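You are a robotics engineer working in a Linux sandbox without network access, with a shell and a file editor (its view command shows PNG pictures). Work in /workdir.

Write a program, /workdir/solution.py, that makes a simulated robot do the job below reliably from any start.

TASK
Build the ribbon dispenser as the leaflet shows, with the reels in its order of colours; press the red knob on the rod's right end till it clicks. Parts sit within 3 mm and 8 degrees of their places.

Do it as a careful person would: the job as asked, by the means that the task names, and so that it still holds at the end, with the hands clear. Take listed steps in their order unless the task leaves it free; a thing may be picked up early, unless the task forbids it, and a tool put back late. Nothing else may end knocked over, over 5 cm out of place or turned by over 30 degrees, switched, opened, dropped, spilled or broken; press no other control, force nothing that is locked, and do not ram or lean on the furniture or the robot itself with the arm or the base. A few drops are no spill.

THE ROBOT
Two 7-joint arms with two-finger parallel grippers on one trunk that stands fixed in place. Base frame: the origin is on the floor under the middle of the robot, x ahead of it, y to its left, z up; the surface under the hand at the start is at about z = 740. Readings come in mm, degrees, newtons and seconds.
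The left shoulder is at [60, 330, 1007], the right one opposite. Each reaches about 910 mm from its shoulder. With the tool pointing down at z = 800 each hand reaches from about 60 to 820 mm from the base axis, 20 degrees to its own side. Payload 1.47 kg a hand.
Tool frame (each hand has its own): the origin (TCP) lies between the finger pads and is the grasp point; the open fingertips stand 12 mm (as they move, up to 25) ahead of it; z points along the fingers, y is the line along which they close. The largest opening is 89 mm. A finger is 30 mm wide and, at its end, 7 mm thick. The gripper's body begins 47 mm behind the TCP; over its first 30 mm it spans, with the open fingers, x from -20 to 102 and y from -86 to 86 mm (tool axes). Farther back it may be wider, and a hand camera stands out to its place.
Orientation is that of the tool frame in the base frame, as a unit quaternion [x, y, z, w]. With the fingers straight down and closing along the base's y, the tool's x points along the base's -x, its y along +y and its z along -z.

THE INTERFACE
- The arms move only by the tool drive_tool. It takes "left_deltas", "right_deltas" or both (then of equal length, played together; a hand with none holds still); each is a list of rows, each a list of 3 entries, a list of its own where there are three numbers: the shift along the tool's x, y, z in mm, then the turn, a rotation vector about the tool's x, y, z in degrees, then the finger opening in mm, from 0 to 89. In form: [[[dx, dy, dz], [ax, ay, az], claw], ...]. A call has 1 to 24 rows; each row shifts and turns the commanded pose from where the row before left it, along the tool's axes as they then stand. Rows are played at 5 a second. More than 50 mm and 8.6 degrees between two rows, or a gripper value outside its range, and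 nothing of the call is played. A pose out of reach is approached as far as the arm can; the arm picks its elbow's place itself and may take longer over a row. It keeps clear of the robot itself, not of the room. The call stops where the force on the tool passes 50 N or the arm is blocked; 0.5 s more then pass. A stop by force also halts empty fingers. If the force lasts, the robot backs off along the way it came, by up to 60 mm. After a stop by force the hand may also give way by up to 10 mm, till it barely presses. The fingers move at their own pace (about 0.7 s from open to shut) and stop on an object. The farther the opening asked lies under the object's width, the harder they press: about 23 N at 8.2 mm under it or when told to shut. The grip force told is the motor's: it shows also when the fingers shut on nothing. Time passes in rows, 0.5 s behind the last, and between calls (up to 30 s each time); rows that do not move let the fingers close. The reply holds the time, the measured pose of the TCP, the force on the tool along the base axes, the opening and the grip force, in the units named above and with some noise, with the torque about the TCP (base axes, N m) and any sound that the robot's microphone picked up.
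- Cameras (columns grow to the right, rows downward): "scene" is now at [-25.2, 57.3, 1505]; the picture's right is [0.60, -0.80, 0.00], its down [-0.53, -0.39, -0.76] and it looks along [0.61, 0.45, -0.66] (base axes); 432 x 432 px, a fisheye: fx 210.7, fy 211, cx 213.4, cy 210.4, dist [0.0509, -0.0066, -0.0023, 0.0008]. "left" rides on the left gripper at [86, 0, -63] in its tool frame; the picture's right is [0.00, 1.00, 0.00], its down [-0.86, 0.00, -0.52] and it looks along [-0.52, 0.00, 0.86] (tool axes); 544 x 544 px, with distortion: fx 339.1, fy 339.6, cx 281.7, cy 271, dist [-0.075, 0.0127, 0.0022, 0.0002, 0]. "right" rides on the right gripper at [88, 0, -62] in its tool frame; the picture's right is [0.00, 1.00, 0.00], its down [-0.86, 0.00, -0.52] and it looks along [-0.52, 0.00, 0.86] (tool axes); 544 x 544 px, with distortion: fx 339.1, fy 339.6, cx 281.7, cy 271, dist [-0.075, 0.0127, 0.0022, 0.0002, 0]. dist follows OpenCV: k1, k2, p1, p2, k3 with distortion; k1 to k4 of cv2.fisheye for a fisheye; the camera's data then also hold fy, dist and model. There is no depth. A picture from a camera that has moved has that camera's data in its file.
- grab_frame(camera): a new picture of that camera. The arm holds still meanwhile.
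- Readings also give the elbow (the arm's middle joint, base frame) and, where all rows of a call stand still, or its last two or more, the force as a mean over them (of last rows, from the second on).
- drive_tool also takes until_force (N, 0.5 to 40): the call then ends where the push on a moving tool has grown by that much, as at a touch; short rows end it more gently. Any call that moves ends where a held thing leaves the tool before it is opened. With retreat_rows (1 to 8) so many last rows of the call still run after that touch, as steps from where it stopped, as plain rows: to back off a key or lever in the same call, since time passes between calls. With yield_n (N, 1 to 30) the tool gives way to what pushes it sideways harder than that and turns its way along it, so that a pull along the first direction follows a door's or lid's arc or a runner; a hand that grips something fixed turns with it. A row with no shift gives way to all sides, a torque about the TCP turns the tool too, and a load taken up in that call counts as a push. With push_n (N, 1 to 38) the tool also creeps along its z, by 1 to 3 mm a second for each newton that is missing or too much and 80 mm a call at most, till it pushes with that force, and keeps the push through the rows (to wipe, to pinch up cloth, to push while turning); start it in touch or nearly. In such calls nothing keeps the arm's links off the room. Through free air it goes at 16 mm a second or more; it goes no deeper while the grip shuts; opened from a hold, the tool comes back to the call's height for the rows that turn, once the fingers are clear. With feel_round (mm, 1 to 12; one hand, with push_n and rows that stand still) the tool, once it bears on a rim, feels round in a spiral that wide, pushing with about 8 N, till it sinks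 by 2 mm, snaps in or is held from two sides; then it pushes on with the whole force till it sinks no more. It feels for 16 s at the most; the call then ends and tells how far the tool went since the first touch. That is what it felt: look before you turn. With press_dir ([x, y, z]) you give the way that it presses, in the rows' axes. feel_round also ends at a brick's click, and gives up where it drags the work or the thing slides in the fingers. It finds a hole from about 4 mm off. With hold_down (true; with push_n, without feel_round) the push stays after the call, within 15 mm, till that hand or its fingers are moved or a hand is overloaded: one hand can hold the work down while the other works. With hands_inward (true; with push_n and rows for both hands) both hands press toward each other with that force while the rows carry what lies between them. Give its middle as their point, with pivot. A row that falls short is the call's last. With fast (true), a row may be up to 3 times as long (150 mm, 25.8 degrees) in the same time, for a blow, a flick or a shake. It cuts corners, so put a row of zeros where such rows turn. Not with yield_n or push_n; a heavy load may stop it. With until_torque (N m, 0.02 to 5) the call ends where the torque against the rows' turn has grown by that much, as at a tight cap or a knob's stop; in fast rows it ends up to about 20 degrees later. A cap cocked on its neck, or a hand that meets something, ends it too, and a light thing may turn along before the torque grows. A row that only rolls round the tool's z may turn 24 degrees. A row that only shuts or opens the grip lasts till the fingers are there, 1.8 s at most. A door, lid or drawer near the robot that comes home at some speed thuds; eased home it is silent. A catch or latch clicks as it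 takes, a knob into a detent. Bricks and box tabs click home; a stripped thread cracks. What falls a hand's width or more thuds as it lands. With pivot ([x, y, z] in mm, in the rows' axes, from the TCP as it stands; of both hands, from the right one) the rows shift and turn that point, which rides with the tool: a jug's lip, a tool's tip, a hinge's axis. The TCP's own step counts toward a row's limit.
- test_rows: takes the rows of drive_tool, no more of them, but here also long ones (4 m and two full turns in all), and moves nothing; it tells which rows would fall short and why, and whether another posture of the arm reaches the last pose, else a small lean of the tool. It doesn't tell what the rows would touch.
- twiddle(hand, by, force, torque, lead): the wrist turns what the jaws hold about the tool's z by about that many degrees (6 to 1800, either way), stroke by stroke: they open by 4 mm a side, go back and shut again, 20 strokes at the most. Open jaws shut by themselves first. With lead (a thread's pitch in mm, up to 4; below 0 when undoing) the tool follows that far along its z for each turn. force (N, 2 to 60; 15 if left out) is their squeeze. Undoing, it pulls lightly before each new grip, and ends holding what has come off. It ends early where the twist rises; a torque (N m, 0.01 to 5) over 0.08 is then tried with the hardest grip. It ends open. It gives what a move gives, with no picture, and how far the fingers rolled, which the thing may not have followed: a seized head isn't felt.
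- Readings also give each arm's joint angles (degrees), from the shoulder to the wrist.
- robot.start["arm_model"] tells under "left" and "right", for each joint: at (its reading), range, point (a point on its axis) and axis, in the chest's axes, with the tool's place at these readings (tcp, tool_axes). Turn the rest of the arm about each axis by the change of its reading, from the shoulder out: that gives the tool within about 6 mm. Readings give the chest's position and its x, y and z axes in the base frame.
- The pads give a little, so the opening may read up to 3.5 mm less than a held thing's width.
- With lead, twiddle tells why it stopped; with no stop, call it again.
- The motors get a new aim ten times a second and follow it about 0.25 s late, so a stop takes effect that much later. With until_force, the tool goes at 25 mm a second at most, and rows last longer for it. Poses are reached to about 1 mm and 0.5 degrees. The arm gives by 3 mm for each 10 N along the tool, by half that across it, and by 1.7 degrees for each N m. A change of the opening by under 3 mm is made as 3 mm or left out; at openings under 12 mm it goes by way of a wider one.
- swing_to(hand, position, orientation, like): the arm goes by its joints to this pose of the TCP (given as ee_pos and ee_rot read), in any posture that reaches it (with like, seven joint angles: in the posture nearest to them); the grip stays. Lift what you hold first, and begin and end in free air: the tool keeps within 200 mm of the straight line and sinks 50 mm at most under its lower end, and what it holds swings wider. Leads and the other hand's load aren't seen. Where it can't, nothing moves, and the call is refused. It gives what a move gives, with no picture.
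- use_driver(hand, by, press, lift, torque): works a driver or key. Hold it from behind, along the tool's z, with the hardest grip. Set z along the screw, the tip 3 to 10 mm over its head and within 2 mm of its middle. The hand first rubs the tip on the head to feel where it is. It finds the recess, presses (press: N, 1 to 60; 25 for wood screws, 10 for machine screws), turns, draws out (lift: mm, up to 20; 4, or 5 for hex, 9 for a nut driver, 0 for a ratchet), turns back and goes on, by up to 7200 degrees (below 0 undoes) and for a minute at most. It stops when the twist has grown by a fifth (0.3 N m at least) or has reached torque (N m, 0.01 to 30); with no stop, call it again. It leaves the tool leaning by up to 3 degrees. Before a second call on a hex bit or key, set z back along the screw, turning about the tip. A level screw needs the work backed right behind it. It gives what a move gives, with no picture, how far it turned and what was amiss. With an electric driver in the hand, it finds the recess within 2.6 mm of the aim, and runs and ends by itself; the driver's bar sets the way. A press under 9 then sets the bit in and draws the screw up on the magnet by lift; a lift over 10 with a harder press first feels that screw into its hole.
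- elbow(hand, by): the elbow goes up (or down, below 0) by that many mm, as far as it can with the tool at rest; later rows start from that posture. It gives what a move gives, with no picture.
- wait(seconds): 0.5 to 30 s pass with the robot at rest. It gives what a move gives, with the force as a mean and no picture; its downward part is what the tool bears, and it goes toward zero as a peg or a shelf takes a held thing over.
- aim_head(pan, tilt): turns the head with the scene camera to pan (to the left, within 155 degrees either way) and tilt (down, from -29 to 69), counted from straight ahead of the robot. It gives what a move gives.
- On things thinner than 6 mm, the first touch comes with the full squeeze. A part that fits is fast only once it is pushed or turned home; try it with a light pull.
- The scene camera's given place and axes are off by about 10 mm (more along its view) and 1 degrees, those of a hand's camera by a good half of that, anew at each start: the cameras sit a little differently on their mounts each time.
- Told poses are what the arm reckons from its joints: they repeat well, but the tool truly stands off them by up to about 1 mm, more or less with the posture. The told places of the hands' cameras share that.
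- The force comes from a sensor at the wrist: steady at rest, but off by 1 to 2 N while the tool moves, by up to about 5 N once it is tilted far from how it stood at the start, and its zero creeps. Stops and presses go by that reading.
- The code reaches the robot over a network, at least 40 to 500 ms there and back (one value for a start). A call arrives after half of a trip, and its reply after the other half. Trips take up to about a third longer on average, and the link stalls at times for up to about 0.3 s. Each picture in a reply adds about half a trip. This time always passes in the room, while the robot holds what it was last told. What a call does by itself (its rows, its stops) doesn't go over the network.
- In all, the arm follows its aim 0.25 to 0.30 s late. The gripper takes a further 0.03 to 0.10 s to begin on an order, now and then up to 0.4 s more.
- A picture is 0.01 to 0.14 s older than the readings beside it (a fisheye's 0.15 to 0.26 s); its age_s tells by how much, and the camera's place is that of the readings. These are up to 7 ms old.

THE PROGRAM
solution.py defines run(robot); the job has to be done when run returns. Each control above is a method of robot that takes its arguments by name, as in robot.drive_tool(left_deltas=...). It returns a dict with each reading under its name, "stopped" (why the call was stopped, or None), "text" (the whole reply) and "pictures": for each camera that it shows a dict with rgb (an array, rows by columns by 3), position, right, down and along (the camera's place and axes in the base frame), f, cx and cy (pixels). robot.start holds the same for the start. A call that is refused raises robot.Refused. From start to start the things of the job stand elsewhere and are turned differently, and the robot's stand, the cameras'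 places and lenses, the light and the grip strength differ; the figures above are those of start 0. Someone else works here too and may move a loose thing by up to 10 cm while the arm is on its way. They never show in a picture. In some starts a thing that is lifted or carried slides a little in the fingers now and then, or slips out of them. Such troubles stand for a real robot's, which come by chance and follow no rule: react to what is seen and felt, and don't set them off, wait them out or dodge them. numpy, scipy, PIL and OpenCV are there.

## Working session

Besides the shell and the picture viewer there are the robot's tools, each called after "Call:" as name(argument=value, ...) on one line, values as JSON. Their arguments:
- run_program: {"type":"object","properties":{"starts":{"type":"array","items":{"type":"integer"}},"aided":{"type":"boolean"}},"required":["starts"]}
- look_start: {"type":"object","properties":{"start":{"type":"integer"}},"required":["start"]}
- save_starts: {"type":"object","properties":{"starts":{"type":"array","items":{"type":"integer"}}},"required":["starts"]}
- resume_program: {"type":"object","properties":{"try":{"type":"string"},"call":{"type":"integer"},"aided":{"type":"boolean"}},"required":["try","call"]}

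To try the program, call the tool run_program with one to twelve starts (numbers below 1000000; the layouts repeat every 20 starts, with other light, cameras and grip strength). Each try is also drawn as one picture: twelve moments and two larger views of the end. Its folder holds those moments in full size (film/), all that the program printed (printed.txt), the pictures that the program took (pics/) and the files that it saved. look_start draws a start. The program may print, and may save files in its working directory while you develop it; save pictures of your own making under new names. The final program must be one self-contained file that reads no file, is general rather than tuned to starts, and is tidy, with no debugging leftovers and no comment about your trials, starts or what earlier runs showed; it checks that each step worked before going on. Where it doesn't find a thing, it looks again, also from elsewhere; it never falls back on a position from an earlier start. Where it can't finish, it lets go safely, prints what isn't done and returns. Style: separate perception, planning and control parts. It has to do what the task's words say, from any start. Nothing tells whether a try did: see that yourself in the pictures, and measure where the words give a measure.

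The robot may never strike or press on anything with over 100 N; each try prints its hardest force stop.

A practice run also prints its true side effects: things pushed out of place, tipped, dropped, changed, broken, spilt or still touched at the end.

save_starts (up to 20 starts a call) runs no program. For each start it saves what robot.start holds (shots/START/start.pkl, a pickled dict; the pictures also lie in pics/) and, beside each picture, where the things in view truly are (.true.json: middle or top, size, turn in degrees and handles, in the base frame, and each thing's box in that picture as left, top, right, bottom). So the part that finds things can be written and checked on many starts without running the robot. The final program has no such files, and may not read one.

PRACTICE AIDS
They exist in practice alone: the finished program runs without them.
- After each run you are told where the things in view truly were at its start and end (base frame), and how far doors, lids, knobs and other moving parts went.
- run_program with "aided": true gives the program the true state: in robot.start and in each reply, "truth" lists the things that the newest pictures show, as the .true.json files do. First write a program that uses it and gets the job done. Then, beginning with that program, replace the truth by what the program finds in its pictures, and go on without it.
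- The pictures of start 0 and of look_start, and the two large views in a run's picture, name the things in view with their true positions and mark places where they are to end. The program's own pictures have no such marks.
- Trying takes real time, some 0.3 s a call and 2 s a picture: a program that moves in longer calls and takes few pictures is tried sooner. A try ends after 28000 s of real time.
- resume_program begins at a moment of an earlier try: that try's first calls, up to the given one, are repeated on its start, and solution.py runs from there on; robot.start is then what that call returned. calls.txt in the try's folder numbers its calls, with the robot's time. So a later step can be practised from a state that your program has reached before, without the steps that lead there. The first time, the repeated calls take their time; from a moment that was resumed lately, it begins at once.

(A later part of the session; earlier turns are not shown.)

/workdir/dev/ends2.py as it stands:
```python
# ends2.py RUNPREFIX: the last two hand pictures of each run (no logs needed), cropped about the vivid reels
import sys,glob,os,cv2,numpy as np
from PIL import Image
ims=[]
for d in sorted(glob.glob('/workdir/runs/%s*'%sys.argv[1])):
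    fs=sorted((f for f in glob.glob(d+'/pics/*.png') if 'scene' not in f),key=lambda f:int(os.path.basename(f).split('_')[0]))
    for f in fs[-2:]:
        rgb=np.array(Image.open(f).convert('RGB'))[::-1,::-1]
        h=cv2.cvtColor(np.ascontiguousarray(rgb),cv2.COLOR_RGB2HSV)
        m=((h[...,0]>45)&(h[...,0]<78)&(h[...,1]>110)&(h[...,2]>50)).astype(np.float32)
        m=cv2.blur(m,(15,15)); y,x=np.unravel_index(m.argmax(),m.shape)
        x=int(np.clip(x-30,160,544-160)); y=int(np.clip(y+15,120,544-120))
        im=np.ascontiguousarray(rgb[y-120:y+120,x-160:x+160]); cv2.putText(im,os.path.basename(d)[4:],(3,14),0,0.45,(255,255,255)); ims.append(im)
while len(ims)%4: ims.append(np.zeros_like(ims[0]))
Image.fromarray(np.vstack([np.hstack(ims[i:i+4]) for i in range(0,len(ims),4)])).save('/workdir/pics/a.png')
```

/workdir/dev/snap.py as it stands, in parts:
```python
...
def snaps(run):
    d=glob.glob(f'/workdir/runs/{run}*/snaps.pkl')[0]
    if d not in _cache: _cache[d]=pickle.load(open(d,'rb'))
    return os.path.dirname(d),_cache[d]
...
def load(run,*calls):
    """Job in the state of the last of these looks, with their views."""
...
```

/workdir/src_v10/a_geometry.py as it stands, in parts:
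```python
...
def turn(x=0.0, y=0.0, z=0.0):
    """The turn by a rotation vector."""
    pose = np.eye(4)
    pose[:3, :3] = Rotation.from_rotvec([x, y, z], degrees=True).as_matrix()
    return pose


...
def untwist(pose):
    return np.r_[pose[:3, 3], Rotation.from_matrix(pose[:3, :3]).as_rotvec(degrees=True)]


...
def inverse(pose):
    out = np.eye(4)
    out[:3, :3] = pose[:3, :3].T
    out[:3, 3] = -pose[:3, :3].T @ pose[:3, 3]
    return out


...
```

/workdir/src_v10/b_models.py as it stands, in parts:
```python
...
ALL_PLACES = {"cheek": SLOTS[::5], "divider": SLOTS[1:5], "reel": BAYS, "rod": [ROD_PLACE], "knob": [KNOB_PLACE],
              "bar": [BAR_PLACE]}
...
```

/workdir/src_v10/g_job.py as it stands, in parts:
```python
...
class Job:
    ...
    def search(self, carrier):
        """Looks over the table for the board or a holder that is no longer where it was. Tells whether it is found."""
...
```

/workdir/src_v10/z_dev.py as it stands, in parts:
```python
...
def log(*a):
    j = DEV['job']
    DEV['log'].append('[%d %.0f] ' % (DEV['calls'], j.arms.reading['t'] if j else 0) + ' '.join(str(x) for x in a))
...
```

Call:
run_program(starts=[170,171,172,173,174,175,176,177,178,179], aided=false)

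```text
start 170: the program ran to its end; ended at 881 s after 496 calls; force stops 0; side effects: none; picture: runs/035_start170/film.png
truly, at the start (base frame, mm): dispenser board middle [652.0, 121.0, 750.0], turned -95.0 degrees; end cheek middle [577.0, -79.0, 771.0], turned -14.0 degrees; reel divider middle [544.0, -55.0, 771.0], turned -14.0 degrees; reel divider middle [618.0, -74.0, 771.0], turned -14.0 degrees; reel divider middle [655.0, -83.0, 771.0], turned -14.0 degrees; reel divider middle [728.0, -101.0, 771.0], turned -14.0 degrees; end cheek middle [688.0, -107.0, 771.0], turned -14.0 degrees; ribbon reel middle [607.0, 354.0, 778.0], turned 3.0 degrees; ribbon reel middle [445.0, 345.0, 778.0], turned -177.0 degrees; ribbon reel middle [661.0, 357.0, 778.0], turned -177.0 degrees; ribbon reel middle [553.0, 351.0, 778.0], turned -177.0 degrees; ribbon reel middle [499.0, 348.0, 778.0], turned -177.0 degrees; reel rod middle [481.0, 157.0, 764.0], turned -180.0 degrees; guide bar middle [417.0, 154.0, 764.0], turned -180.0 degrees; rod knob middle [449.0, 154.0, 759.0], turned -180.0 degrees; folded baby t-shirt middle [607.0, -735.0, 770.0], turned -89.0 degrees
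truly, at the end (base frame, mm): dispenser board middle [592.0, 100.0, 750.0], turned -66.0 degrees; end cheek middle [620.0, 28.0, 771.0], turned -66.0 degrees; reel divider middle [583.0, 147.0, 771.0], turned 114.0 degrees; reel divider middle [596.0, 119.0, 771.0], turned 114.0 degrees; reel divider middle [609.0, 90.0, 771.0], turned -66.0 degrees; reel divider middle [621.0, 62.0, 771.0], turned -66.0 degrees; end cheek middle [557.0, 169.0, 771.0], turned -66.0 degrees; ribbon reel middle [577.0, 160.0, 784.0], turned -156.0 degrees; ribbon reel middle [590.0, 132.0, 784.0], turned -156.0 degrees; ribbon reel middle [602.0, 105.0, 784.0], turned 79.0 degrees; ribbon reel middle [614.0, 77.0, 784.0], turned 22.0 degrees; ribbon reel middle [627.0, 48.0, 784.0], turned -156.0 degrees; reel rod middle [601.0, 106.0, 784.0], turned -156.0 degrees; guide bar middle [564.0, 87.0, 767.0], turned 24.0 degrees; rod knob middle [640.0, 21.0, 784.0], turned 25.0 degrees; thimble middle [442.0, -440.0, 751.0], turned 90.0 degrees

start 171: the program ran to its end; ended at 993 s after 494 calls; force stops 0; side effects: none; picture: runs/035_start171/film.png
truly, at the start (base frame, mm): dispenser board middle [588.0, -108.0, 750.0], turned 28.0 degrees; end cheek middle [482.0, -301.0, 771.0], turned 7.0 degrees; reel divider middle [442.0, -291.0, 771.0], turned 7.0 degrees; reel divider middle [518.0, -282.0, 771.0], turned 7.0 degrees; reel divider middle [555.0, -277.0, 771.0], turned 7.0 degrees; reel divider middle [631.0, -267.0, 771.0], turned 7.0 degrees; end cheek middle [595.0, -287.0, 771.0], turned 7.0 degrees; ribbon reel middle [595.0, 146.0, 778.0], turned -7.0 degrees; ribbon reel middle [435.0, 166.0, 778.0], turned 173.0 degrees; ribbon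 reel middle [649.0, 139.0, 778.0], turned 173.0 degrees; ribbon reel middle [542.0, 152.0, 778.0], turned 173.0 degrees; ribbon reel middle [488.0, 159.0, 778.0], turned 173.0 degrees; reel rod middle [443.0, -49.0, 764.0], turned -175.0 degrees; guide bar middle [380.0, -57.0, 764.0], turned -175.0 degrees; rod knob middle [411.0, -54.0, 759.0], turned -175.0 degrees; reel holder middle [542.0, 152.0, 747.0], turned -7.0 degrees
truly, at the end (base frame, mm): dispenser board middle [541.0, -72.0, 750.0], turned -90.0 degrees; end cheek middle [536.0, -150.0, 771.0], turned -90.0 degrees; reel divider middle [552.0, -26.0, 771.0], turned -90.0 degrees; reel divider middle [552.0, -57.0, 771.0], turned -90.0 degrees; reel divider middle [552.0, -88.0, 771.0], turned -90.0 degrees; reel divider middle [552.0, -119.0, 771.0], turned -90.0 degrees; end cheek middle [537.0, 5.0, 771.0], turned -90.0 degrees; ribbon reel middle [552.0, -12.0, 784.0], turned 180.0 degrees; ribbon reel middle [552.0, -42.0, 784.0], turned 180.0 degrees; ribbon reel middle [552.0, -72.0, 784.0], turned 0.0 degrees; ribbon reel middle [552.0, -104.0, 784.0], turned 0.0 degrees; ribbon reel middle [551.0, -134.0, 784.0], turned 0.0 degrees; reel rod middle [552.0, -70.0, 783.0], turned 180.0 degrees; guide bar middle [509.0, -73.0, 767.0], turned 0.0 degrees; rod knob middle [552.0, -164.0, 783.0], turned 179.0 degrees; teal mailer front wall middle [373.0, 455.0, 741.0], turned to 0.0 degrees (shut 90.0, open 0.0)
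truly, parts that move: teal mailer right wall top turns from 90 (shut) to 0 (open) degrees: -0 at the start, -0 to -0 on the way, -0 at the end; teal mailer front wall turns from 90 (shut) to 0 (open) degrees: 0 at the start, 0 to 0 on the way, 0 at the end

start 172: the program ran to its end; ended at 859 s after 486 calls; force stops 0; side effects: none; picture: runs/035_start172/film.png
truly, at the start (base frame, mm): dispenser board middle [543.0, 75.0, 750.0], turned -79.0 degrees; end cheek middle [452.0, -154.0, 771.0], turned 22.0 degrees; reel divider middle [411.0, -155.0, 771.0], turned 22.0 degrees; reel divider middle [482.0, -126.0, 771.0], turned 22.0 degrees; reel divider middle [517.0, -112.0, 771.0], turned 22.0 degrees; reel divider middle [588.0, -84.0, 771.0], turned 22.0 degrees; end cheek middle [558.0, -112.0, 771.0], turned 22.0 degrees; ribbon reel middle [529.0, 277.0, 778.0], turned -5.0 degrees; ribbon reel middle [368.0, 291.0, 778.0], turned 175.0 degrees; ribbon reel middle [583.0, 272.0, 778.0], turned 175.0 degrees; ribbon reel middle [475.0, 282.0, 778.0], turned 175.0 degrees; ribbon reel middle [422.0, 286.0, 778.0], turned 175.0 degrees; reel rod middle [420.0, 105.0, 764.0], turned 175.0 degrees; guide bar middle [356.0, 108.0, 764.0], turned 175.0 degrees; rod knob middle [388.0, 105.0, 759.0], turned 175.0 degrees; upright holder middle [499.0, -119.0, 747.0], turned 22.0 degrees
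truly, at the end (base frame, mm): dispenser board middle [544.0, 76.0, 750.0], turned -79.0 degrees; end cheek middle [556.0, -1.0, 771.0], turned -79.0 degrees; reel divider middle [547.0, 123.0, 771.0], turned -79.0 degrees; reel divider middle [553.0, 93.0, 771.0], turned -79.0 degrees; reel divider middle [558.0, 63.0, 771.0], turned -79.0 degrees; reel divider middle [564.0, 32.0, 771.0], turned -79.0 degrees; end cheek middle [526.0, 151.0, 771.0], turned -79.0 degrees; ribbon reel middle [544.0, 137.0, 784.0], turned -169.0 degrees; ribbon reel middle [549.0, 108.0, 784.0], turned -169.0 degrees; ribbon reel middle [555.0, 78.0, 784.0], turned 11.0 degrees; ribbon reel middle [561.0, 47.0, 784.0], turned 11.0 degrees; ribbon reel middle [567.0, 17.0, 784.0], turned -169.0 degrees; reel rod middle [554.0, 81.0, 784.0], turned -169.0 degrees; guide bar middle [514.0, 69.0, 767.0], turned 11.0 degrees; rod knob middle [572.0, -11.0, 784.0], turned 12.0 degrees; bobbin middle [402.0, -370.0, 759.0], turned 90.0 degrees

start 173: the program ran to its end; ended at 814 s after 460 calls; force stops 0; side effects: none; picture: runs/035_start173/film.png
truly, at the start (base frame, mm): dispenser board middle [503.0, 47.0, 750.0], turned -88.0 degrees; end cheek middle [380.0, -161.0, 771.0], turned -7.0 degrees; reel divider middle [344.0, -141.0, 771.0], turned -7.0 degrees; reel divider middle [419.0, -151.0, 771.0], turned -7.0 degrees; reel divider middle [457.0, -155.0, 771.0], turned -7.0 degrees; reel divider middle [533.0, -164.0, 771.0], turned -7.0 degrees; end cheek middle [493.0, -175.0, 771.0], turned -7.0 degrees; ribbon reel middle [448.0, 234.0, 778.0], turned 7.0 degrees; ribbon reel middle [288.0, 215.0, 778.0], turned -173.0 degrees; ribbon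 reel middle [502.0, 240.0, 778.0], turned -173.0 degrees; ribbon reel middle [395.0, 228.0, 778.0], turned -173.0 degrees; ribbon reel middle [341.0, 221.0, 778.0], turned -173.0 degrees; reel rod middle [325.0, 13.0, 764.0], turned -165.0 degrees; guide bar middle [264.0, -7.0, 764.0], turned -165.0 degrees; rod knob middle [295.0, 2.0, 759.0], turned -165.0 degrees; reel holder middle [395.0, 228.0, 747.0], turned 7.0 degrees
truly, at the end (base frame, mm): dispenser board middle [504.0, 47.0, 750.0], turned -88.0 degrees; end cheek middle [502.0, -31.0, 771.0], turned -89.0 degrees; reel divider middle [514.0, 94.0, 771.0], turned -88.0 degrees; reel divider middle [514.0, 62.0, 771.0], turned -88.0 degrees; reel divider middle [515.0, 31.0, 771.0], turned -88.0 degrees; reel divider middle [516.0, 1.0, 771.0], turned -88.0 degrees; end cheek middle [498.0, 124.0, 771.0], turned -89.0 degrees; ribbon reel middle [513.0, 109.0, 784.0], turned -178.0 degrees; ribbon reel middle [514.0, 76.0, 784.0], turned -178.0 degrees; ribbon reel middle [515.0, 46.0, 784.0], turned -179.0 degrees; ribbon reel middle [515.0, 17.0, 784.0], turned -178.0 degrees; ribbon reel middle [516.0, -15.0, 784.0], turned -178.0 degrees; reel rod middle [515.0, 49.0, 784.0], turned -179.0 degrees; guide bar middle [472.0, 48.0, 767.0], turned 2.0 degrees; rod knob middle [517.0, -44.0, 783.0], turned 180.0 degrees; bobbin middle [302.0, -420.0, 759.0], turned 90.0 degrees
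truly, parts that move: teal mailer right lid wing turns from 90 (shut) to 0 (open) degrees: 0 at the start, 0 to 0 on the way, 0 at the end; teal mailer right back ear turns from 90 (shut) to 0 (open) degrees: 0 at the start, 0 to 0 on the way, 0 at the end

start 174: the program ran to its end; ended at 892 s after 486 calls; force stops 0; side effects: none; picture: runs/035_start174/film.png
truly, at the start (base frame, mm): dispenser board middle [496.0, -43.0, 750.0], turned 178.0 degrees; end cheek middle [313.0, -229.0, 771.0], turned -2.0 degrees; reel divider middle [275.0, -213.0, 771.0], turned -2.0 degrees; reel divider middle [351.0, -215.0, 771.0], turned -2.0 degrees; reel divider middle [389.0, -217.0, 771.0], turned -2.0 degrees; reel divider middle [465.0, -219.0, 771.0], turned -2.0 degrees; end cheek middle [427.0, -233.0, 771.0], turned -2.0 degrees; ribbon reel middle [465.0, 170.0, 778.0], turned 2.0 degrees; ribbon reel middle [303.0, 163.0, 778.0], turned -178.0 degrees; ribbon reel middle [519.0, 172.0, 778.0], turned -178.0 degrees; ribbon reel middle [411.0, 167.0, 778.0], turned -178.0 degrees; ribbon reel middle [357.0, 165.0, 778.0], turned -178.0 degrees; reel rod middle [333.0, -4.0, 764.0], turned -159.0 degrees; guide bar middle [274.0, -30.0, 764.0], turned -159.0 degrees; rod knob middle [304.0, -19.0, 759.0], turned -159.0 degrees; sewing tray middle [432.0, -360.0, 754.0], turned 0.0 degrees
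truly, at the end (base frame, mm): dispenser board middle [496.0, -43.0, 750.0], turned -90.0 degrees; end cheek middle [492.0, -121.0, 771.0], turned -89.0 degrees; reel divider middle [507.0, 3.0, 771.0], turned -90.0 degrees; reel divider middle [507.0, -28.0, 771.0], turned -90.0 degrees; reel divider middle [507.0, -59.0, 771.0], turned -90.0 degrees; reel divider middle [507.0, -90.0, 771.0], turned -90.0 degrees; end cheek middle [491.0, 34.0, 771.0], turned -89.0 degrees; ribbon reel middle [506.0, 18.0, 784.0], turned -180.0 degrees; ribbon reel middle [506.0, -13.0, 784.0], turned -180.0 degrees; ribbon reel middle [507.0, -44.0, 784.0], turned -180.0 degrees; ribbon reel middle [507.0, -74.0, 784.0], turned 0.0 degrees; ribbon reel middle [507.0, -106.0, 784.0], turned -180.0 degrees; reel rod middle [506.0, -41.0, 783.0], turned -180.0 degrees; guide bar middle [464.0, -44.0, 767.0], turned 0.0 degrees; rod knob middle [507.0, -135.0, 783.0], turned -180.0 degrees; bobbin middle [302.0, -470.0, 759.0], turned 90.0 degrees
truly, parts that move: teal mailer lid turns from 90 (shut) to 0 (open) degrees: -0 at the start, -0 to -0 on the way, -0 at the end; teal mailer right inner wall turns from 90 (shut) to 0 (open) degrees: -0 at the start, -0 to -0 on the way, -0 at the end; teal mailer right back ear turns from 90 (shut) to 0 (open) degrees: 0 at the start, 0 to 0 on the way, 0 at the end; teal mailer right outer wall turns from 90 (shut) to 0 (open) degrees: -0 at the start, -0 to -0 on the way, -0 at the end; teal mailer right lid wing turns from 90 (shut) to 0 (open) degrees: 0 at the start, 0 to 0 on the way, 0 at the end

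start 175: the program ran to its end; ended at 883 s after 483 calls; force stops 0; side effects: none; picture: runs/035_start175/film.png
truly, at the start (base frame, mm): dispenser board middle [623.0, 115.0, 750.0], turned -79.0 degrees; end cheek middle [523.0, -106.0, 771.0], turned 8.0 degrees; reel divider middle [484.0, -96.0, 771.0], turned 8.0 degrees; reel divider middle [559.0, -86.0, 771.0], turned 8.0 degrees; reel divider middle [597.0, -80.0, 771.0], turned 8.0 degrees; reel divider middle [672.0, -70.0, 771.0], turned 8.0 degrees; end cheek middle [636.0, -90.0, 771.0], turned 8.0 degrees; ribbon reel middle [639.0, 296.0, 778.0], turned 3.0 degrees; ribbon reel middle [478.0, 286.0, 778.0], turned -177.0 degrees; ribbon reel middle [693.0, 299.0, 778.0], turned -177.0 degrees; ribbon reel middle [585.0, 292.0, 778.0], turned -177.0 degrees; ribbon reel middle [531.0, 289.0, 778.0], turned -177.0 degrees; reel rod middle [515.0, 94.0, 764.0], turned 170.0 degrees; guide bar middle [452.0, 102.0, 764.0], turned 170.0 degrees; rod knob middle [483.0, 96.0, 759.0], turned 171.0 degrees; upright holder middle [578.0, -83.0, 747.0], turned 8.0 degrees
truly, at the end (base frame, mm): dispenser board middle [623.0, 74.0, 750.0], turned -74.0 degrees; end cheek middle [641.0, -2.0, 771.0], turned -73.0 degrees; reel divider middle [621.0, 121.0, 771.0], turned -74.0 degrees; reel divider middle [629.0, 92.0, 771.0], turned -73.0 degrees; reel divider middle [638.0, 62.0, 771.0], turned 106.0 degrees; reel divider middle [647.0, 32.0, 771.0], turned -74.0 degrees; end cheek middle [597.0, 147.0, 771.0], turned -73.0 degrees; ribbon reel middle [617.0, 135.0, 784.0], turned -164.0 degrees; ribbon reel middle [625.0, 106.0, 784.0], turned -164.0 degrees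; ribbon reel middle [633.0, 77.0, 784.0], turned -164.0 degrees; ribbon reel middle [642.0, 47.0, 784.0], turned 16.0 degrees; ribbon reel middle [651.0, 17.0, 784.0], turned -164.0 degrees; reel rod middle [633.0, 79.0, 783.0], turned -164.0 degrees; guide bar middle [593.0, 64.0, 767.0], turned 17.0 degrees; rod knob middle [659.0, -11.0, 783.0], turned -164.0 degrees; bobbin middle [452.0, -370.0, 759.0], turned 90.0 degrees
truly, parts that move: teal mailer right inner wall turns from 90 (shut) to 0 (open) degrees: -0 at the start, -0 to -0 on the way, -0 at the end

start 176: the program ran to its end; ended at 928 s after 508 calls; force stops 0; side effects: none; picture: runs/035_start176/film.png
truly, at the start (base frame, mm): dispenser board middle [473.0, 139.0, 750.0], turned -76.0 degrees; end cheek middle [362.0, -103.0, 771.0], turned -2.0 degrees; reel divider middle [324.0, -86.0, 771.0], turned -2.0 degrees; reel divider middle [400.0, -89.0, 771.0], turned -2.0 degrees; reel divider middle [438.0, -91.0, 771.0], turned -2.0 degrees; reel divider middle [514.0, -94.0, 771.0], turned -2.0 degrees; end cheek middle [476.0, -107.0, 771.0], turned -2.0 degrees; ribbon reel middle [495.0, 296.0, 778.0], turned -1.0 degrees; ribbon reel middle [333.0, 300.0, 778.0], turned 179.0 degrees; ribbon reel middle [549.0, 294.0, 778.0], turned 179.0 degrees; ribbon reel middle [441.0, 297.0, 778.0], turned 179.0 degrees; ribbon reel middle [387.0, 298.0, 778.0], turned 179.0 degrees; reel rod middle [343.0, 112.0, 764.0], turned 171.0 degrees; guide bar middle [279.0, 119.0, 764.0], turned 171.0 degrees; rod knob middle [311.0, 114.0, 759.0], turned 171.0 degrees; reel holder middle [441.0, 297.0, 747.0], turned -1.0 degrees
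truly, at the end (base frame, mm): dispenser board middle [474.0, 139.0, 750.0], turned -76.0 degrees; end cheek middle [490.0, 62.0, 771.0], turned -76.0 degrees; reel divider middle [473.0, 186.0, 771.0], turned -76.0 degrees; reel divider middle [481.0, 156.0, 771.0], turned -76.0 degrees; reel divider middle [488.0, 127.0, 771.0], turned -76.0 degrees; reel divider middle [496.0, 97.0, 771.0], turned -76.0 degrees; end cheek middle [451.0, 213.0, 771.0], turned -76.0 degrees; ribbon reel middle [470.0, 200.0, 784.0], turned -166.0 degrees; ribbon reel middle [477.0, 171.0, 784.0], turned -166.0 degrees; ribbon reel middle [485.0, 141.0, 784.0], turned 15.0 degrees; ribbon reel middle [493.0, 110.0, 784.0], turned -166.0 degrees; ribbon reel middle [500.0, 80.0, 784.0], turned -166.0 degrees; reel rod middle [483.0, 144.0, 783.0], turned -165.0 degrees; guide bar middle [444.0, 131.0, 767.0], turned 14.0 degrees; rod knob middle [507.0, 53.0, 783.0], turned 15.0 degrees; bobbin middle [302.0, -370.0, 759.0], turned 90.0 degrees
truly, parts that move: teal mailer right lid wing turns from 90 (shut) to 0 (open) degrees: 0 at the start, 0 to 0 on the way, 0 at the end; teal mailer right inner wall turns from 90 (shut) to 0 (open) degrees: -0 at the start, -0 to -0 on the way, -0 at the end

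start 177: the program ran to its end; ended at 958 s after 527 calls; force stops 0; side effects: none; picture: runs/035_start177/film.png
truly, at the start (base frame, mm): dispenser board middle [639.0, 86.0, 750.0], turned -80.0 degrees; end cheek middle [465.0, -148.0, 771.0], turned -21.0 degrees; reel divider middle [435.0, -120.0, 771.0], turned -21.0 degrees; reel divider middle [506.0, -148.0, 771.0], turned -21.0 degrees; reel divider middle [541.0, -162.0, 771.0], turned -21.0 degrees; reel divider middle [612.0, -190.0, 771.0], turned -21.0 degrees; end cheek middle [571.0, -190.0, 771.0], turned -21.0 degrees; ribbon reel middle [636.0, 259.0, 778.0], turned 5.0 degrees; ribbon reel middle [474.0, 246.0, 778.0], turned -175.0 degrees; ribbon reel middle [690.0, 263.0, 778.0], turned -175.0 degrees; ribbon reel middle [582.0, 255.0, 778.0], turned -175.0 degrees; ribbon reel middle [528.0, 250.0, 778.0], turned -175.0 degrees; reel rod middle [478.0, 79.0, 764.0], turned 151.0 degrees; guide bar middle [421.0, 107.0, 764.0], turned 151.0 degrees; rod knob middle [449.0, 92.0, 759.0], turned 151.0 degrees; upright holder middle [524.0, -155.0, 747.0], turned -21.0 degrees
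truly, at the end (base frame, mm): dispenser board middle [606.0, 26.0, 750.0], turned -90.0 degrees; end cheek middle [602.0, -51.0, 771.0], turned -91.0 degrees; reel divider middle [617.0, 73.0, 771.0], turned -90.0 degrees; reel divider middle [617.0, 42.0, 771.0], turned -90.0 degrees; reel divider middle [617.0, 11.0, 771.0], turned -90.0 degrees; reel divider middle [617.0, -20.0, 771.0], turned -90.0 degrees; end cheek middle [602.0, 104.0, 771.0], turned -90.0 degrees; ribbon reel middle [617.0, 87.0, 784.0], turned 180.0 degrees; ribbon reel middle [617.0, 57.0, 784.0], turned 180.0 degrees; ribbon reel middle [617.0, 26.0, 784.0], turned 0.0 degrees; ribbon reel middle [617.0, -5.0, 784.0], turned 180.0 degrees; ribbon reel middle [617.0, -37.0, 784.0], turned -1.0 degrees; reel rod middle [617.0, 29.0, 784.0], turned 180.0 degrees; guide bar middle [575.0, 29.0, 767.0], turned 0.0 degrees; rod knob middle [617.0, -65.0, 784.0], turned 179.0 degrees; bobbin middle [452.0, -420.0, 759.0], turned 90.0 degrees
truly, parts that move: teal mailer right front ear turns from 90 (shut) to 0 (open) degrees: -0 at the start, -0 to -0 on the way, -0 at the end

start 178: the program ran to its end; ended at 1297 s after 662 calls; force stops 0; side effects: none; picture: runs/035_start178/film.png
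truly, at the start (base frame, mm): dispenser board middle [528.0, 0.0, 750.0], turned -88.0 degrees; end cheek middle [427.0, -196.0, 771.0], turned 9.0 degrees; reel divider middle [388.0, -186.0, 771.0], turned 9.0 degrees; reel divider middle [463.0, -175.0, 771.0], turned 9.0 degrees; reel divider middle [500.0, -169.0, 771.0], turned 9.0 degrees; reel divider middle [575.0, -158.0, 771.0], turned 9.0 degrees; end cheek middle [540.0, -178.0, 771.0], turned 9.0 degrees; ribbon reel middle [612.0, 232.0, 778.0], turned 3.0 degrees; ribbon reel middle [450.0, 223.0, 778.0], turned -177.0 degrees; ribbon reel middle [666.0, 235.0, 778.0], turned -177.0 degrees; ribbon reel middle [558.0, 229.0, 778.0], turned -177.0 degrees; ribbon reel middle [504.0, 226.0, 778.0], turned -177.0 degrees; reel rod middle [442.0, 39.0, 764.0], turned -174.0 degrees; guide bar middle [378.0, 30.0, 764.0], turned -174.0 degrees; rod knob middle [410.0, 33.0, 759.0], turned -174.0 degrees; upright holder middle [481.0, -172.0, 747.0], turned 9.0 degrees
truly, at the end (base frame, mm): dispenser board middle [530.0, 0.0, 750.0], turned -87.0 degrees; end cheek middle [530.0, -78.0, 771.0], turned -87.0 degrees; reel divider middle [539.0, 46.0, 771.0], turned -87.0 degrees; reel divider middle [541.0, 15.0, 771.0], turned 93.0 degrees; reel divider middle [542.0, -15.0, 771.0], turned -87.0 degrees; reel divider middle [544.0, -46.0, 771.0], turned -87.0 degrees; end cheek middle [523.0, 77.0, 771.0], turned -87.0 degrees; ribbon reel middle [539.0, 60.0, 784.0], turned 3.0 degrees; ribbon reel middle [540.0, 29.0, 784.0], turned -177.0 degrees; ribbon reel middle [541.0, 0.0, 784.0], turned -178.0 degrees; ribbon reel middle [543.0, -31.0, 784.0], turned 3.0 degrees; ribbon reel middle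 [544.0, -62.0, 784.0], turned -177.0 degrees; reel rod middle [541.0, 2.0, 784.0], turned -177.0 degrees; guide bar middle [499.0, -3.0, 767.0], turned 2.0 degrees; rod knob middle [545.0, -91.0, 784.0], turned -178.0 degrees; bobbin middle [352.0, -420.0, 759.0], turned 90.0 degrees
truly, parts that move: teal mailer right inner wall turns from 90 (shut) to 0 (open) degrees: -0 at the start, -0 to -0 on the way, -0 at the end; teal mailer right wall top turns from 90 (shut) to 0 (open) degrees: -0 at the start, -0 to -0 on the way, -0 at the end

start 179: the program ran to its end; ended at 1048 s after 473 calls; force stops 0; side effects: none; picture: runs/035_start179/film.png
truly, at the start (base frame, mm): dispenser board middle [581.0, 134.0, 750.0], turned -179.0 degrees; end cheek middle [441.0, -108.0, 771.0], turned 14.0 degrees; reel divider middle [400.0, -102.0, 771.0], turned 14.0 degrees; reel divider middle [474.0, -84.0, 771.0], turned 14.0 degrees; reel divider middle [511.0, -75.0, 771.0], turned 14.0 degrees; reel divider middle [585.0, -57.0, 771.0], turned 14.0 degrees; end cheek middle [551.0, -81.0, 771.0], turned 14.0 degrees; ribbon reel middle [538.0, 367.0, 778.0], turned 29.0 degrees; ribbon reel middle [397.0, 289.0, 778.0], turned -151.0 degrees; ribbon reel middle [586.0, 394.0, 778.0], turned -151.0 degrees; ribbon reel middle [491.0, 341.0, 778.0], turned -151.0 degrees; ribbon reel middle [444.0, 315.0, 778.0], turned -151.0 degrees; reel rod middle [432.0, 116.0, 764.0], turned -168.0 degrees; guide bar middle [370.0, 100.0, 764.0], turned -168.0 degrees; rod knob middle [401.0, 106.0, 759.0], turned -168.0 degrees; reel holder middle [491.0, 341.0, 747.0], turned 29.0 degrees
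truly, at the end (base frame, mm): dispenser board middle [537.0, 95.0, 750.0], turned -90.0 degrees; end cheek middle [533.0, 17.0, 771.0], turned -90.0 degrees; reel divider middle [548.0, 140.0, 771.0], turned -90.0 degrees; reel divider middle [548.0, 110.0, 771.0], turned -90.0 degrees; reel divider middle [548.0, 79.0, 771.0], turned -89.0 degrees; reel divider middle [548.0, 48.0, 771.0], turned -90.0 degrees; end cheek middle [532.0, 172.0, 771.0], turned -90.0 degrees; ribbon reel middle [548.0, 155.0, 784.0], turned -180.0 degrees; ribbon reel middle [548.0, 124.0, 784.0], turned -180.0 degrees; ribbon reel middle [548.0, 94.0, 784.0], turned 180.0 degrees; ribbon reel middle [548.0, 63.0, 784.0], turned 22.0 degrees; ribbon reel middle [548.0, 33.0, 784.0], turned -180.0 degrees; reel rod middle [547.0, 97.0, 784.0], turned -180.0 degrees; guide bar middle [506.0, 94.0, 767.0], turned 0.0 degrees; rod knob middle [548.0, 3.0, 784.0], turned 179.0 degrees; thimble middle [392.0, -440.0, 751.0], turned 90.0 degrees
```

```bash
cd /workdir; for r in runs/035_*; do echo -n "$(cat $r/printed.txt | wc -c) "; done; echo; python3 dev/ends2.py 035; cat > dev/t25.py <<'E'
import sys,re
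exec(open('/workdir/dev/snap.py').read())
rows=[]
for d in sorted(sum((glob.glob('/workdir/runs/%s*'%p) for p in sys.argv[1:]),[])):
    D=pickle.load(open(d+'/snaps.pkl','rb')); tr=D['snaps'][-1]['truth']
    get=lambda k:[np.array(t['centre']) for t in tr if k in t['name'] and 'centre' in t]
    b=[t for t in tr if 'board' in t['name']][0]; ax=turn(z=b['yaw'])[:3,0]; ay=turn(z=b['yaw'])[:3,1]
    if len(get('divider'))!=4 or not get('guide bar'): print(d[-3:],'?'); continue
    mid=np.mean(get('divider')+get('cheek')+get('board'),axis=0)
    true=(get('guide bar')[0]-mid)@ax
    st=D['marks'][max(D['marks'])][1]; est={k:untwist(inverse(ALL_PLACES[k][0])@l[0]) for k,p,l,c in st['things'] if k in('bar','rod','knob')}
    L=open(d+'/log.txt').read().split('\n'); i=max(n for n,l in enumerate(L) if re.search('gauge.* bar ',l))
    hand=[l.split()[2] for l in L[i:] if 'until_force' in l][0]
    e=[re.search(r' e \[(.*?)\]',l).group(1) for l in L[i:] if 'until_force' in l][-1]
    ex=np.array(e.split()[:3],float)@ax
    rows.append((true,est['bar'][0]))
    print(d[-3:],hand,'true %.1f seen %.1f'%rows[-1],'toolerr %.1f'%ex,re.search(r'bar True (\[.*?\])',L[i]).group(1),'agree',L[i].split('agree')[1],'pecks',sum('until_force' in l for l in L[i:])-1)
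r=np.array(rows); print(r.mean(0),r.std(0),(r[:,0]-r[:,1]).std())
E
OMP_NUM_THREADS=1 python3 dev/t25.py 032 033 034 2>&1 | cut -c1-150
```

```text
0 0 0 0 0 0 0 0 0 0 
130 l true 1.2 seen 1.0 toolerr 1.1 [-0.22  0.    1.17 -0.    0.09  0.02] agree  0.60 0.70 pecks 1
131 l true -0.4 seen -0.6 toolerr -0.3 [-0.19  0.09 -0.23  0.   -0.46 -0.2 ] agree  0.58 0.59 pecks 1
132 l true -0.2 seen -0.4 toolerr -0.4 [ 0.06 -0.08  1.41  0.    0.26 -0.1 ] agree  0.56 0.65 pecks 1
133 r true -1.3 seen -1.3 toolerr -1.3 [-1.08  0.07  0.98  0.    1.22  0.07] agree  0.60 0.68 pecks 1
134 l true 1.6 seen 1.1 toolerr 0.7 [ 0.25  0.05  0.13  0.    0.24 -0.07] agree  0.59 0.49 pecks 1
135 l true 1.5 seen 0.6 toolerr 0.3 [ 0.   -0.03  1.69  0.    0.23 -0.12] agree  0.61 0.68 pecks 1
136 l true 0.2 seen 0.8 toolerr 0.0 [-0.91 -0.03  0.5  -0.   -0.13 -0.17] agree  0.68 0.56 pecks 1
137 r true -0.7 seen -0.3 toolerr -0.1 [-0.11  0.15 -0.73 -0.    0.44  0.09] agree  0.60 0.51 pecks 1
138 l true 0.5 seen 1.3 toolerr 0.4 [ 0.91 -0.04  2.66  0.    0.24 -0.08] agree  0.43 0.66 pecks 1
139 r true -1.2 seen -1.6 toolerr -0.7 [-0.1   0.05 -0.01  0.    0.7   0.04] agree  0.73 0.51 pecks 1
140 r true -0.0 seen -0.1 toolerr 0.0 [-0.11 -0.02  0.28  0.    0.24  0.2 ] agree  0.78 0.53 pecks 1
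141 l true 2.1 seen 1.7 toolerr 1.5 [-0.03 -0.03  2.67  0.   -1.   -0.16] agree  0.62 0.65 pecks 1
142 l true 0.6 seen 1.1 toolerr 0.7 [-0.33 -0.05 -0.46  0.    0.02 -0.24] agree  0.57 0.45 pecks 1
143 r true -0.6 seen -0.3 toolerr -0.0 [ 0.56  0.08  0.51 -0.    0.38 -0.  ] agree  0.68 0.53 pecks 1
144 r true -1.4 seen -1.3 toolerr -0.8 [ 0.8  -0.05  1.22 -0.   -0.1   0.06] agree  0.69 0.66 pecks 1
145 r true -1.7 seen -1.1 toolerr -0.9 [ 0.12  0.02  1.83 -0.   -0.21  0.12] agree  0.76 0.59 pecks 1
146 r true -1.4 seen -0.7 toolerr -0.2 [-0.05  0.09  0.64 -0.    0.55  0.11] agree  0.63 0.60 pecks 1
147 l true 0.6 seen 0.8 toolerr 0.3 [-0.27 -0.04  1.36 -0.    0.62 -0.19] agree  0.45 0.74 pecks 1
148 r true -0.8 seen -0.6 toolerr -0.5 [ 0.17 -0.01 -0.65  0.    0.19  0.11] agree  0.67 0.53 pecks 1
149 r true -0.5 seen -0.1 toolerr 0.3 [ 0.08 -0.03 -0.43  0.    0.64  0.02] agree  0.75 0.57 pecks 1
150 l true 1.6 seen 0.7 toolerr 0.6 [ 0.08 -0.06  2.62  0.    0.01 -0.09] agree  0.42 0.72 pecks 1
151 l true -0.4 seen -0.5 toolerr -0.7 [-0.18 -0.05  1.22 -0.    0.44  0.04] agree  0.65 0.47 pecks 1
152 l true 0.2 seen 0.5 toolerr 0.1 [ 0.18 -0.02  0.2   0.    0.48 -0.11] agree  0.59 0.61 pecks 1
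153 r true -0.8 seen -0.5 toolerr 0.4 [-0.57  0.03  1.58 -0.    0.65  0.01] agree  0.59 0.71 pecks 1
154 l true 1.6 seen 1.9 toolerr 0.8 [ 0.35 -0.1  -0.74 -0.   -0.39 -0.04] agree  0.70 0.44 pecks 1
155 l true 0.9 seen 0.5 toolerr 0.5 [ 0.22 -0.1   0.29  0.    0.3  -0.01] agree  0.75 0.59 pecks 1
156 l true 1.8 seen 1.0 toolerr 0.9 [ 0.65 -0.11  0.63  0.    1.05 -0.07] agree  0.55 0.53 pecks 1
157 l true 0.5 seen 0.4 toolerr 0.1 [-0.28 -0.02  0.46  0.    0.44 -0.15] agree  0.65 0.63 pecks 1
158 l true 1.0 seen 1.1 toolerr 0.2 [-0.05 -0.06  0.65  0.    0.   -0.04] agree  0.55 0.52 pecks 1
159 r true -1.6 seen -0.7 toolerr -0.1 [ 0.75  0.07 -2.17 -0.    0.71 -0.02] agree  0.61 0.44 pecks 1
160 r true -1.4 seen -1.7 toolerr -1.0 [-0.28  0.15 -0.78  0.   -0.25 -0.14] agree  0.79 0.66 pecks 1
161 l true 1.2 seen 0.6 toolerr 0.6 [ 0.24  0.02  0.54  0.   -0.74 -0.05] agree  0.50 0.62 pecks 1
162 l true 1.3 seen 0.7 toolerr 0.4 [-0.41 -0.05  1.77 -0.   -0.03 -0.12] agree  0.62 0.70 pecks 1
163 r true -1.4 seen 2.2 toolerr -1.1 [-0.06 -0.02 -0.36  0.   -0.19 -0.1 ] agree  0.68 0.48 pecks 1
164 r true -0.6 seen -0.6 toolerr -0.0 [ 0.37 -0.03  0.7  -0.   -0.17  0.13] agree  0.62 0.65 pecks 1
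165 r true 0.2 seen -0.2 toolerr 0.2 [ 0.31  0.07 -0.29 -0.    0.25  0.04] agree  0.80 0.49 pecks 1
[0.05 0.15] [1.11 0.97] 0.7568836551939894
```

View /workdir/pics/a.png

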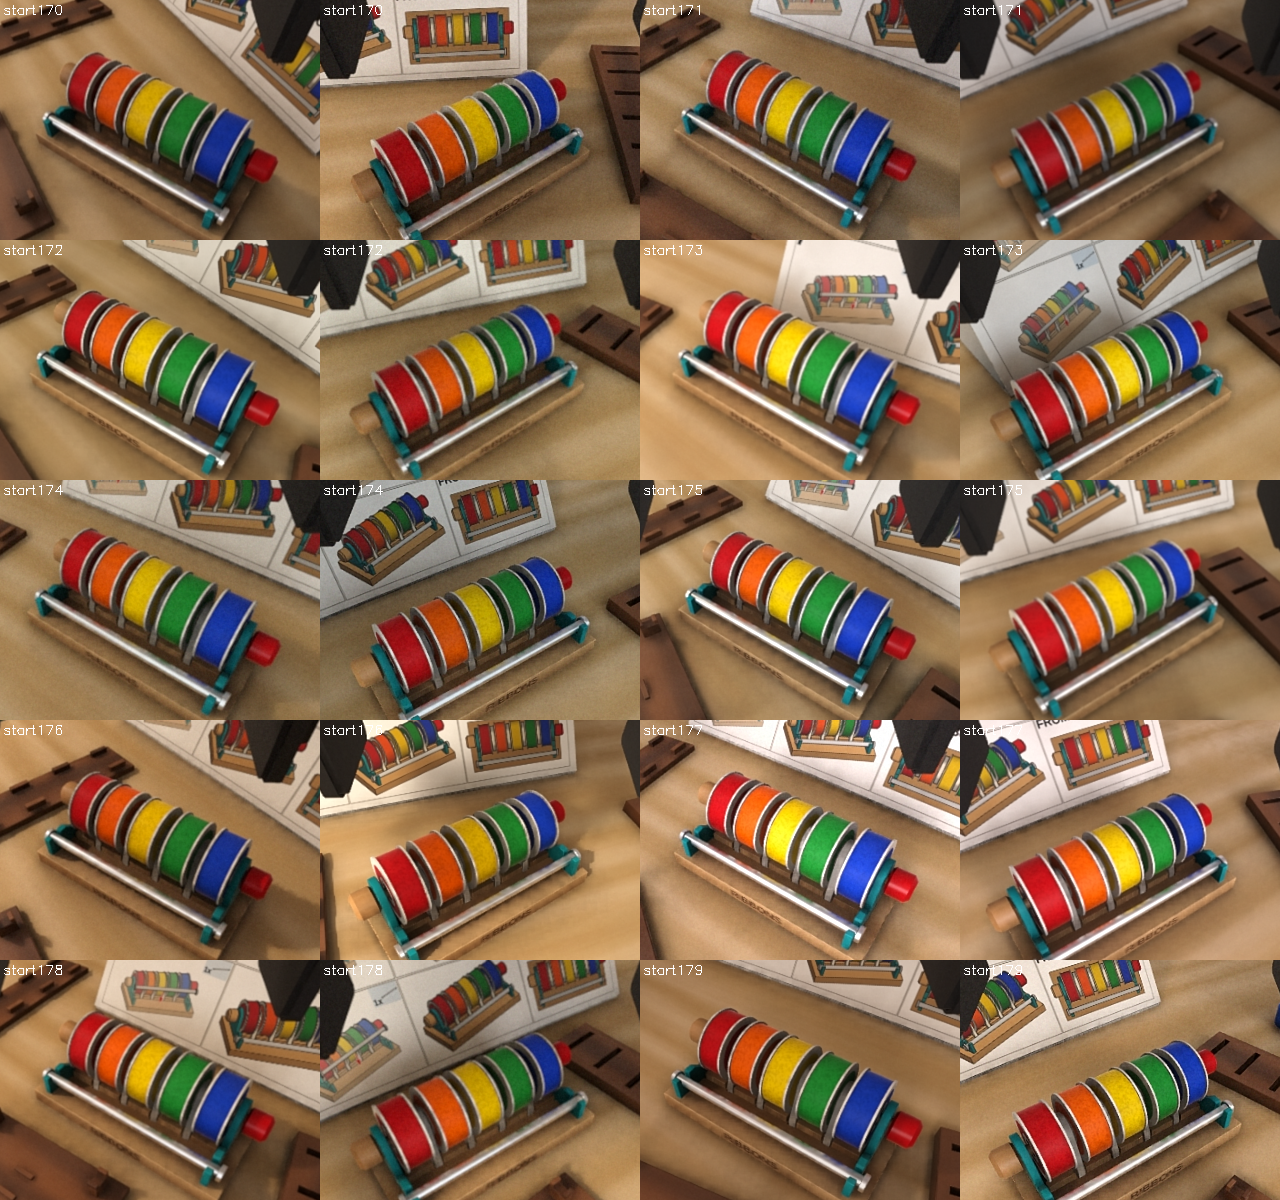

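```bash
cd /workdir && ls && cmp solution.py final_v10.py && wc -l solution.py src/*.py && cat dev/sheet.py && cat dev/t25.py
```

```text
data
dev
final_v10.py
final_v8.py
final_v9.py
pics
runs
shots
solution.py
src
src_v1
src_v10
src_v2
src_v3
src_v4
src_v5
src_v6
src_v7
src_v8
src_v9
start0
  2585 solution.py
   107 src/a_geometry.py
   278 src/b_models.py
   285 src/c_sight.py
   599 src/d_scene.py
   496 src/e_planning.py
   159 src/f_control.py
   661 src/g_job.py
   121 src/z_dev.py
  5291 total
# sheet.py RUN from to size: contact sheet of the hand pictures
import sys,glob,os,cv2,numpy as np
from PIL import Image
d=glob.glob('/workdir/runs/%s*'%sys.argv[1])[0]; a,b,s=map(int,sys.argv[2:5]); out=sys.argv[5] if len(sys.argv)>5 else 'a'
fs=sorted((f for f in glob.glob(d+'/pics/*.png') if 'scene' not in f),key=lambda f:int(os.path.basename(f).split('_')[0]))
ims=[]
for f in fs:
    n=int(os.path.basename(f).split('_')[0])
    if a<=n<=b:
        im=cv2.resize(np.ascontiguousarray(np.array(Image.open(f).convert('RGB'))[::-1,::-1]),(s,s),interpolation=cv2.INTER_AREA)
        cv2.putText(im,os.path.basename(f)[:5].replace('_',''),(2,s-4),0,0.4,(255,255,255)); ims.append(im)
c=1560//s
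while len(ims)%c: ims.append(np.zeros_like(ims[0]))
Image.fromarray(np.vstack([np.hstack(ims[i:i+c]) for i in range(0,len(ims),c)])).save('/workdir/pics/%s.png'%out)
import sys,re
exec(open('/workdir/dev/snap.py').read())
rows=[]
for d in sorted(sum((glob.glob('/workdir/runs/%s*'%p) for p in sys.argv[1:]),[])):
    D=pickle.load(open(d+'/snaps.pkl','rb')); tr=D['snaps'][-1]['truth']
    get=lambda k:[np.array(t['centre']) for t in tr if k in t['name'] and 'centre' in t]
    b=[t for t in tr if 'board' in t['name']][0]; ax=turn(z=b['yaw'])[:3,0]; ay=turn(z=b['yaw'])[:3,1]
    if len(get('divider'))!=4 or not get('guide bar'): print(d[-3:],'?'); continue
    mid=np.mean(get('divider')+get('cheek')+get('board'),axis=0)
    true=(get('guide bar')[0]-mid)@ax
    st=D['marks'][max(D['marks'])][1]; est={k:untwist(inverse(ALL_PLACES[k][0])@l[0]) for k,p,l,c in st['things'] if k in('bar','rod','knob')}
    L=open(d+'/log.txt').read().split('\n'); i=max(n for n,l in enumerate(L) if re.search('gauge.* bar ',l))
    hand=[l.split()[2] for l in L[i:] if 'until_force' in l][0]
    e=[re.search(r' e \[(.*?)\]',l).group(1) for l in L[i:] if 'until_force' in l][-1]
    ex=np.array(e.split()[:3],float)@ax
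    rows.append((true,est['bar'][0]))
    print(d[-3:],hand,'true %.1f seen %.1f'%rows[-1],'toolerr %.1f'%ex,re.search(r'bar True (\[.*?\])',L[i]).group(1),'agree',L[i].split('agree')[1],'pecks',sum('until_force' in l for l in L[i:])-1)
r=np.array(rows); print(r.mean(0),r.std(0),(r[:,0]-r[:,1]).std())
```

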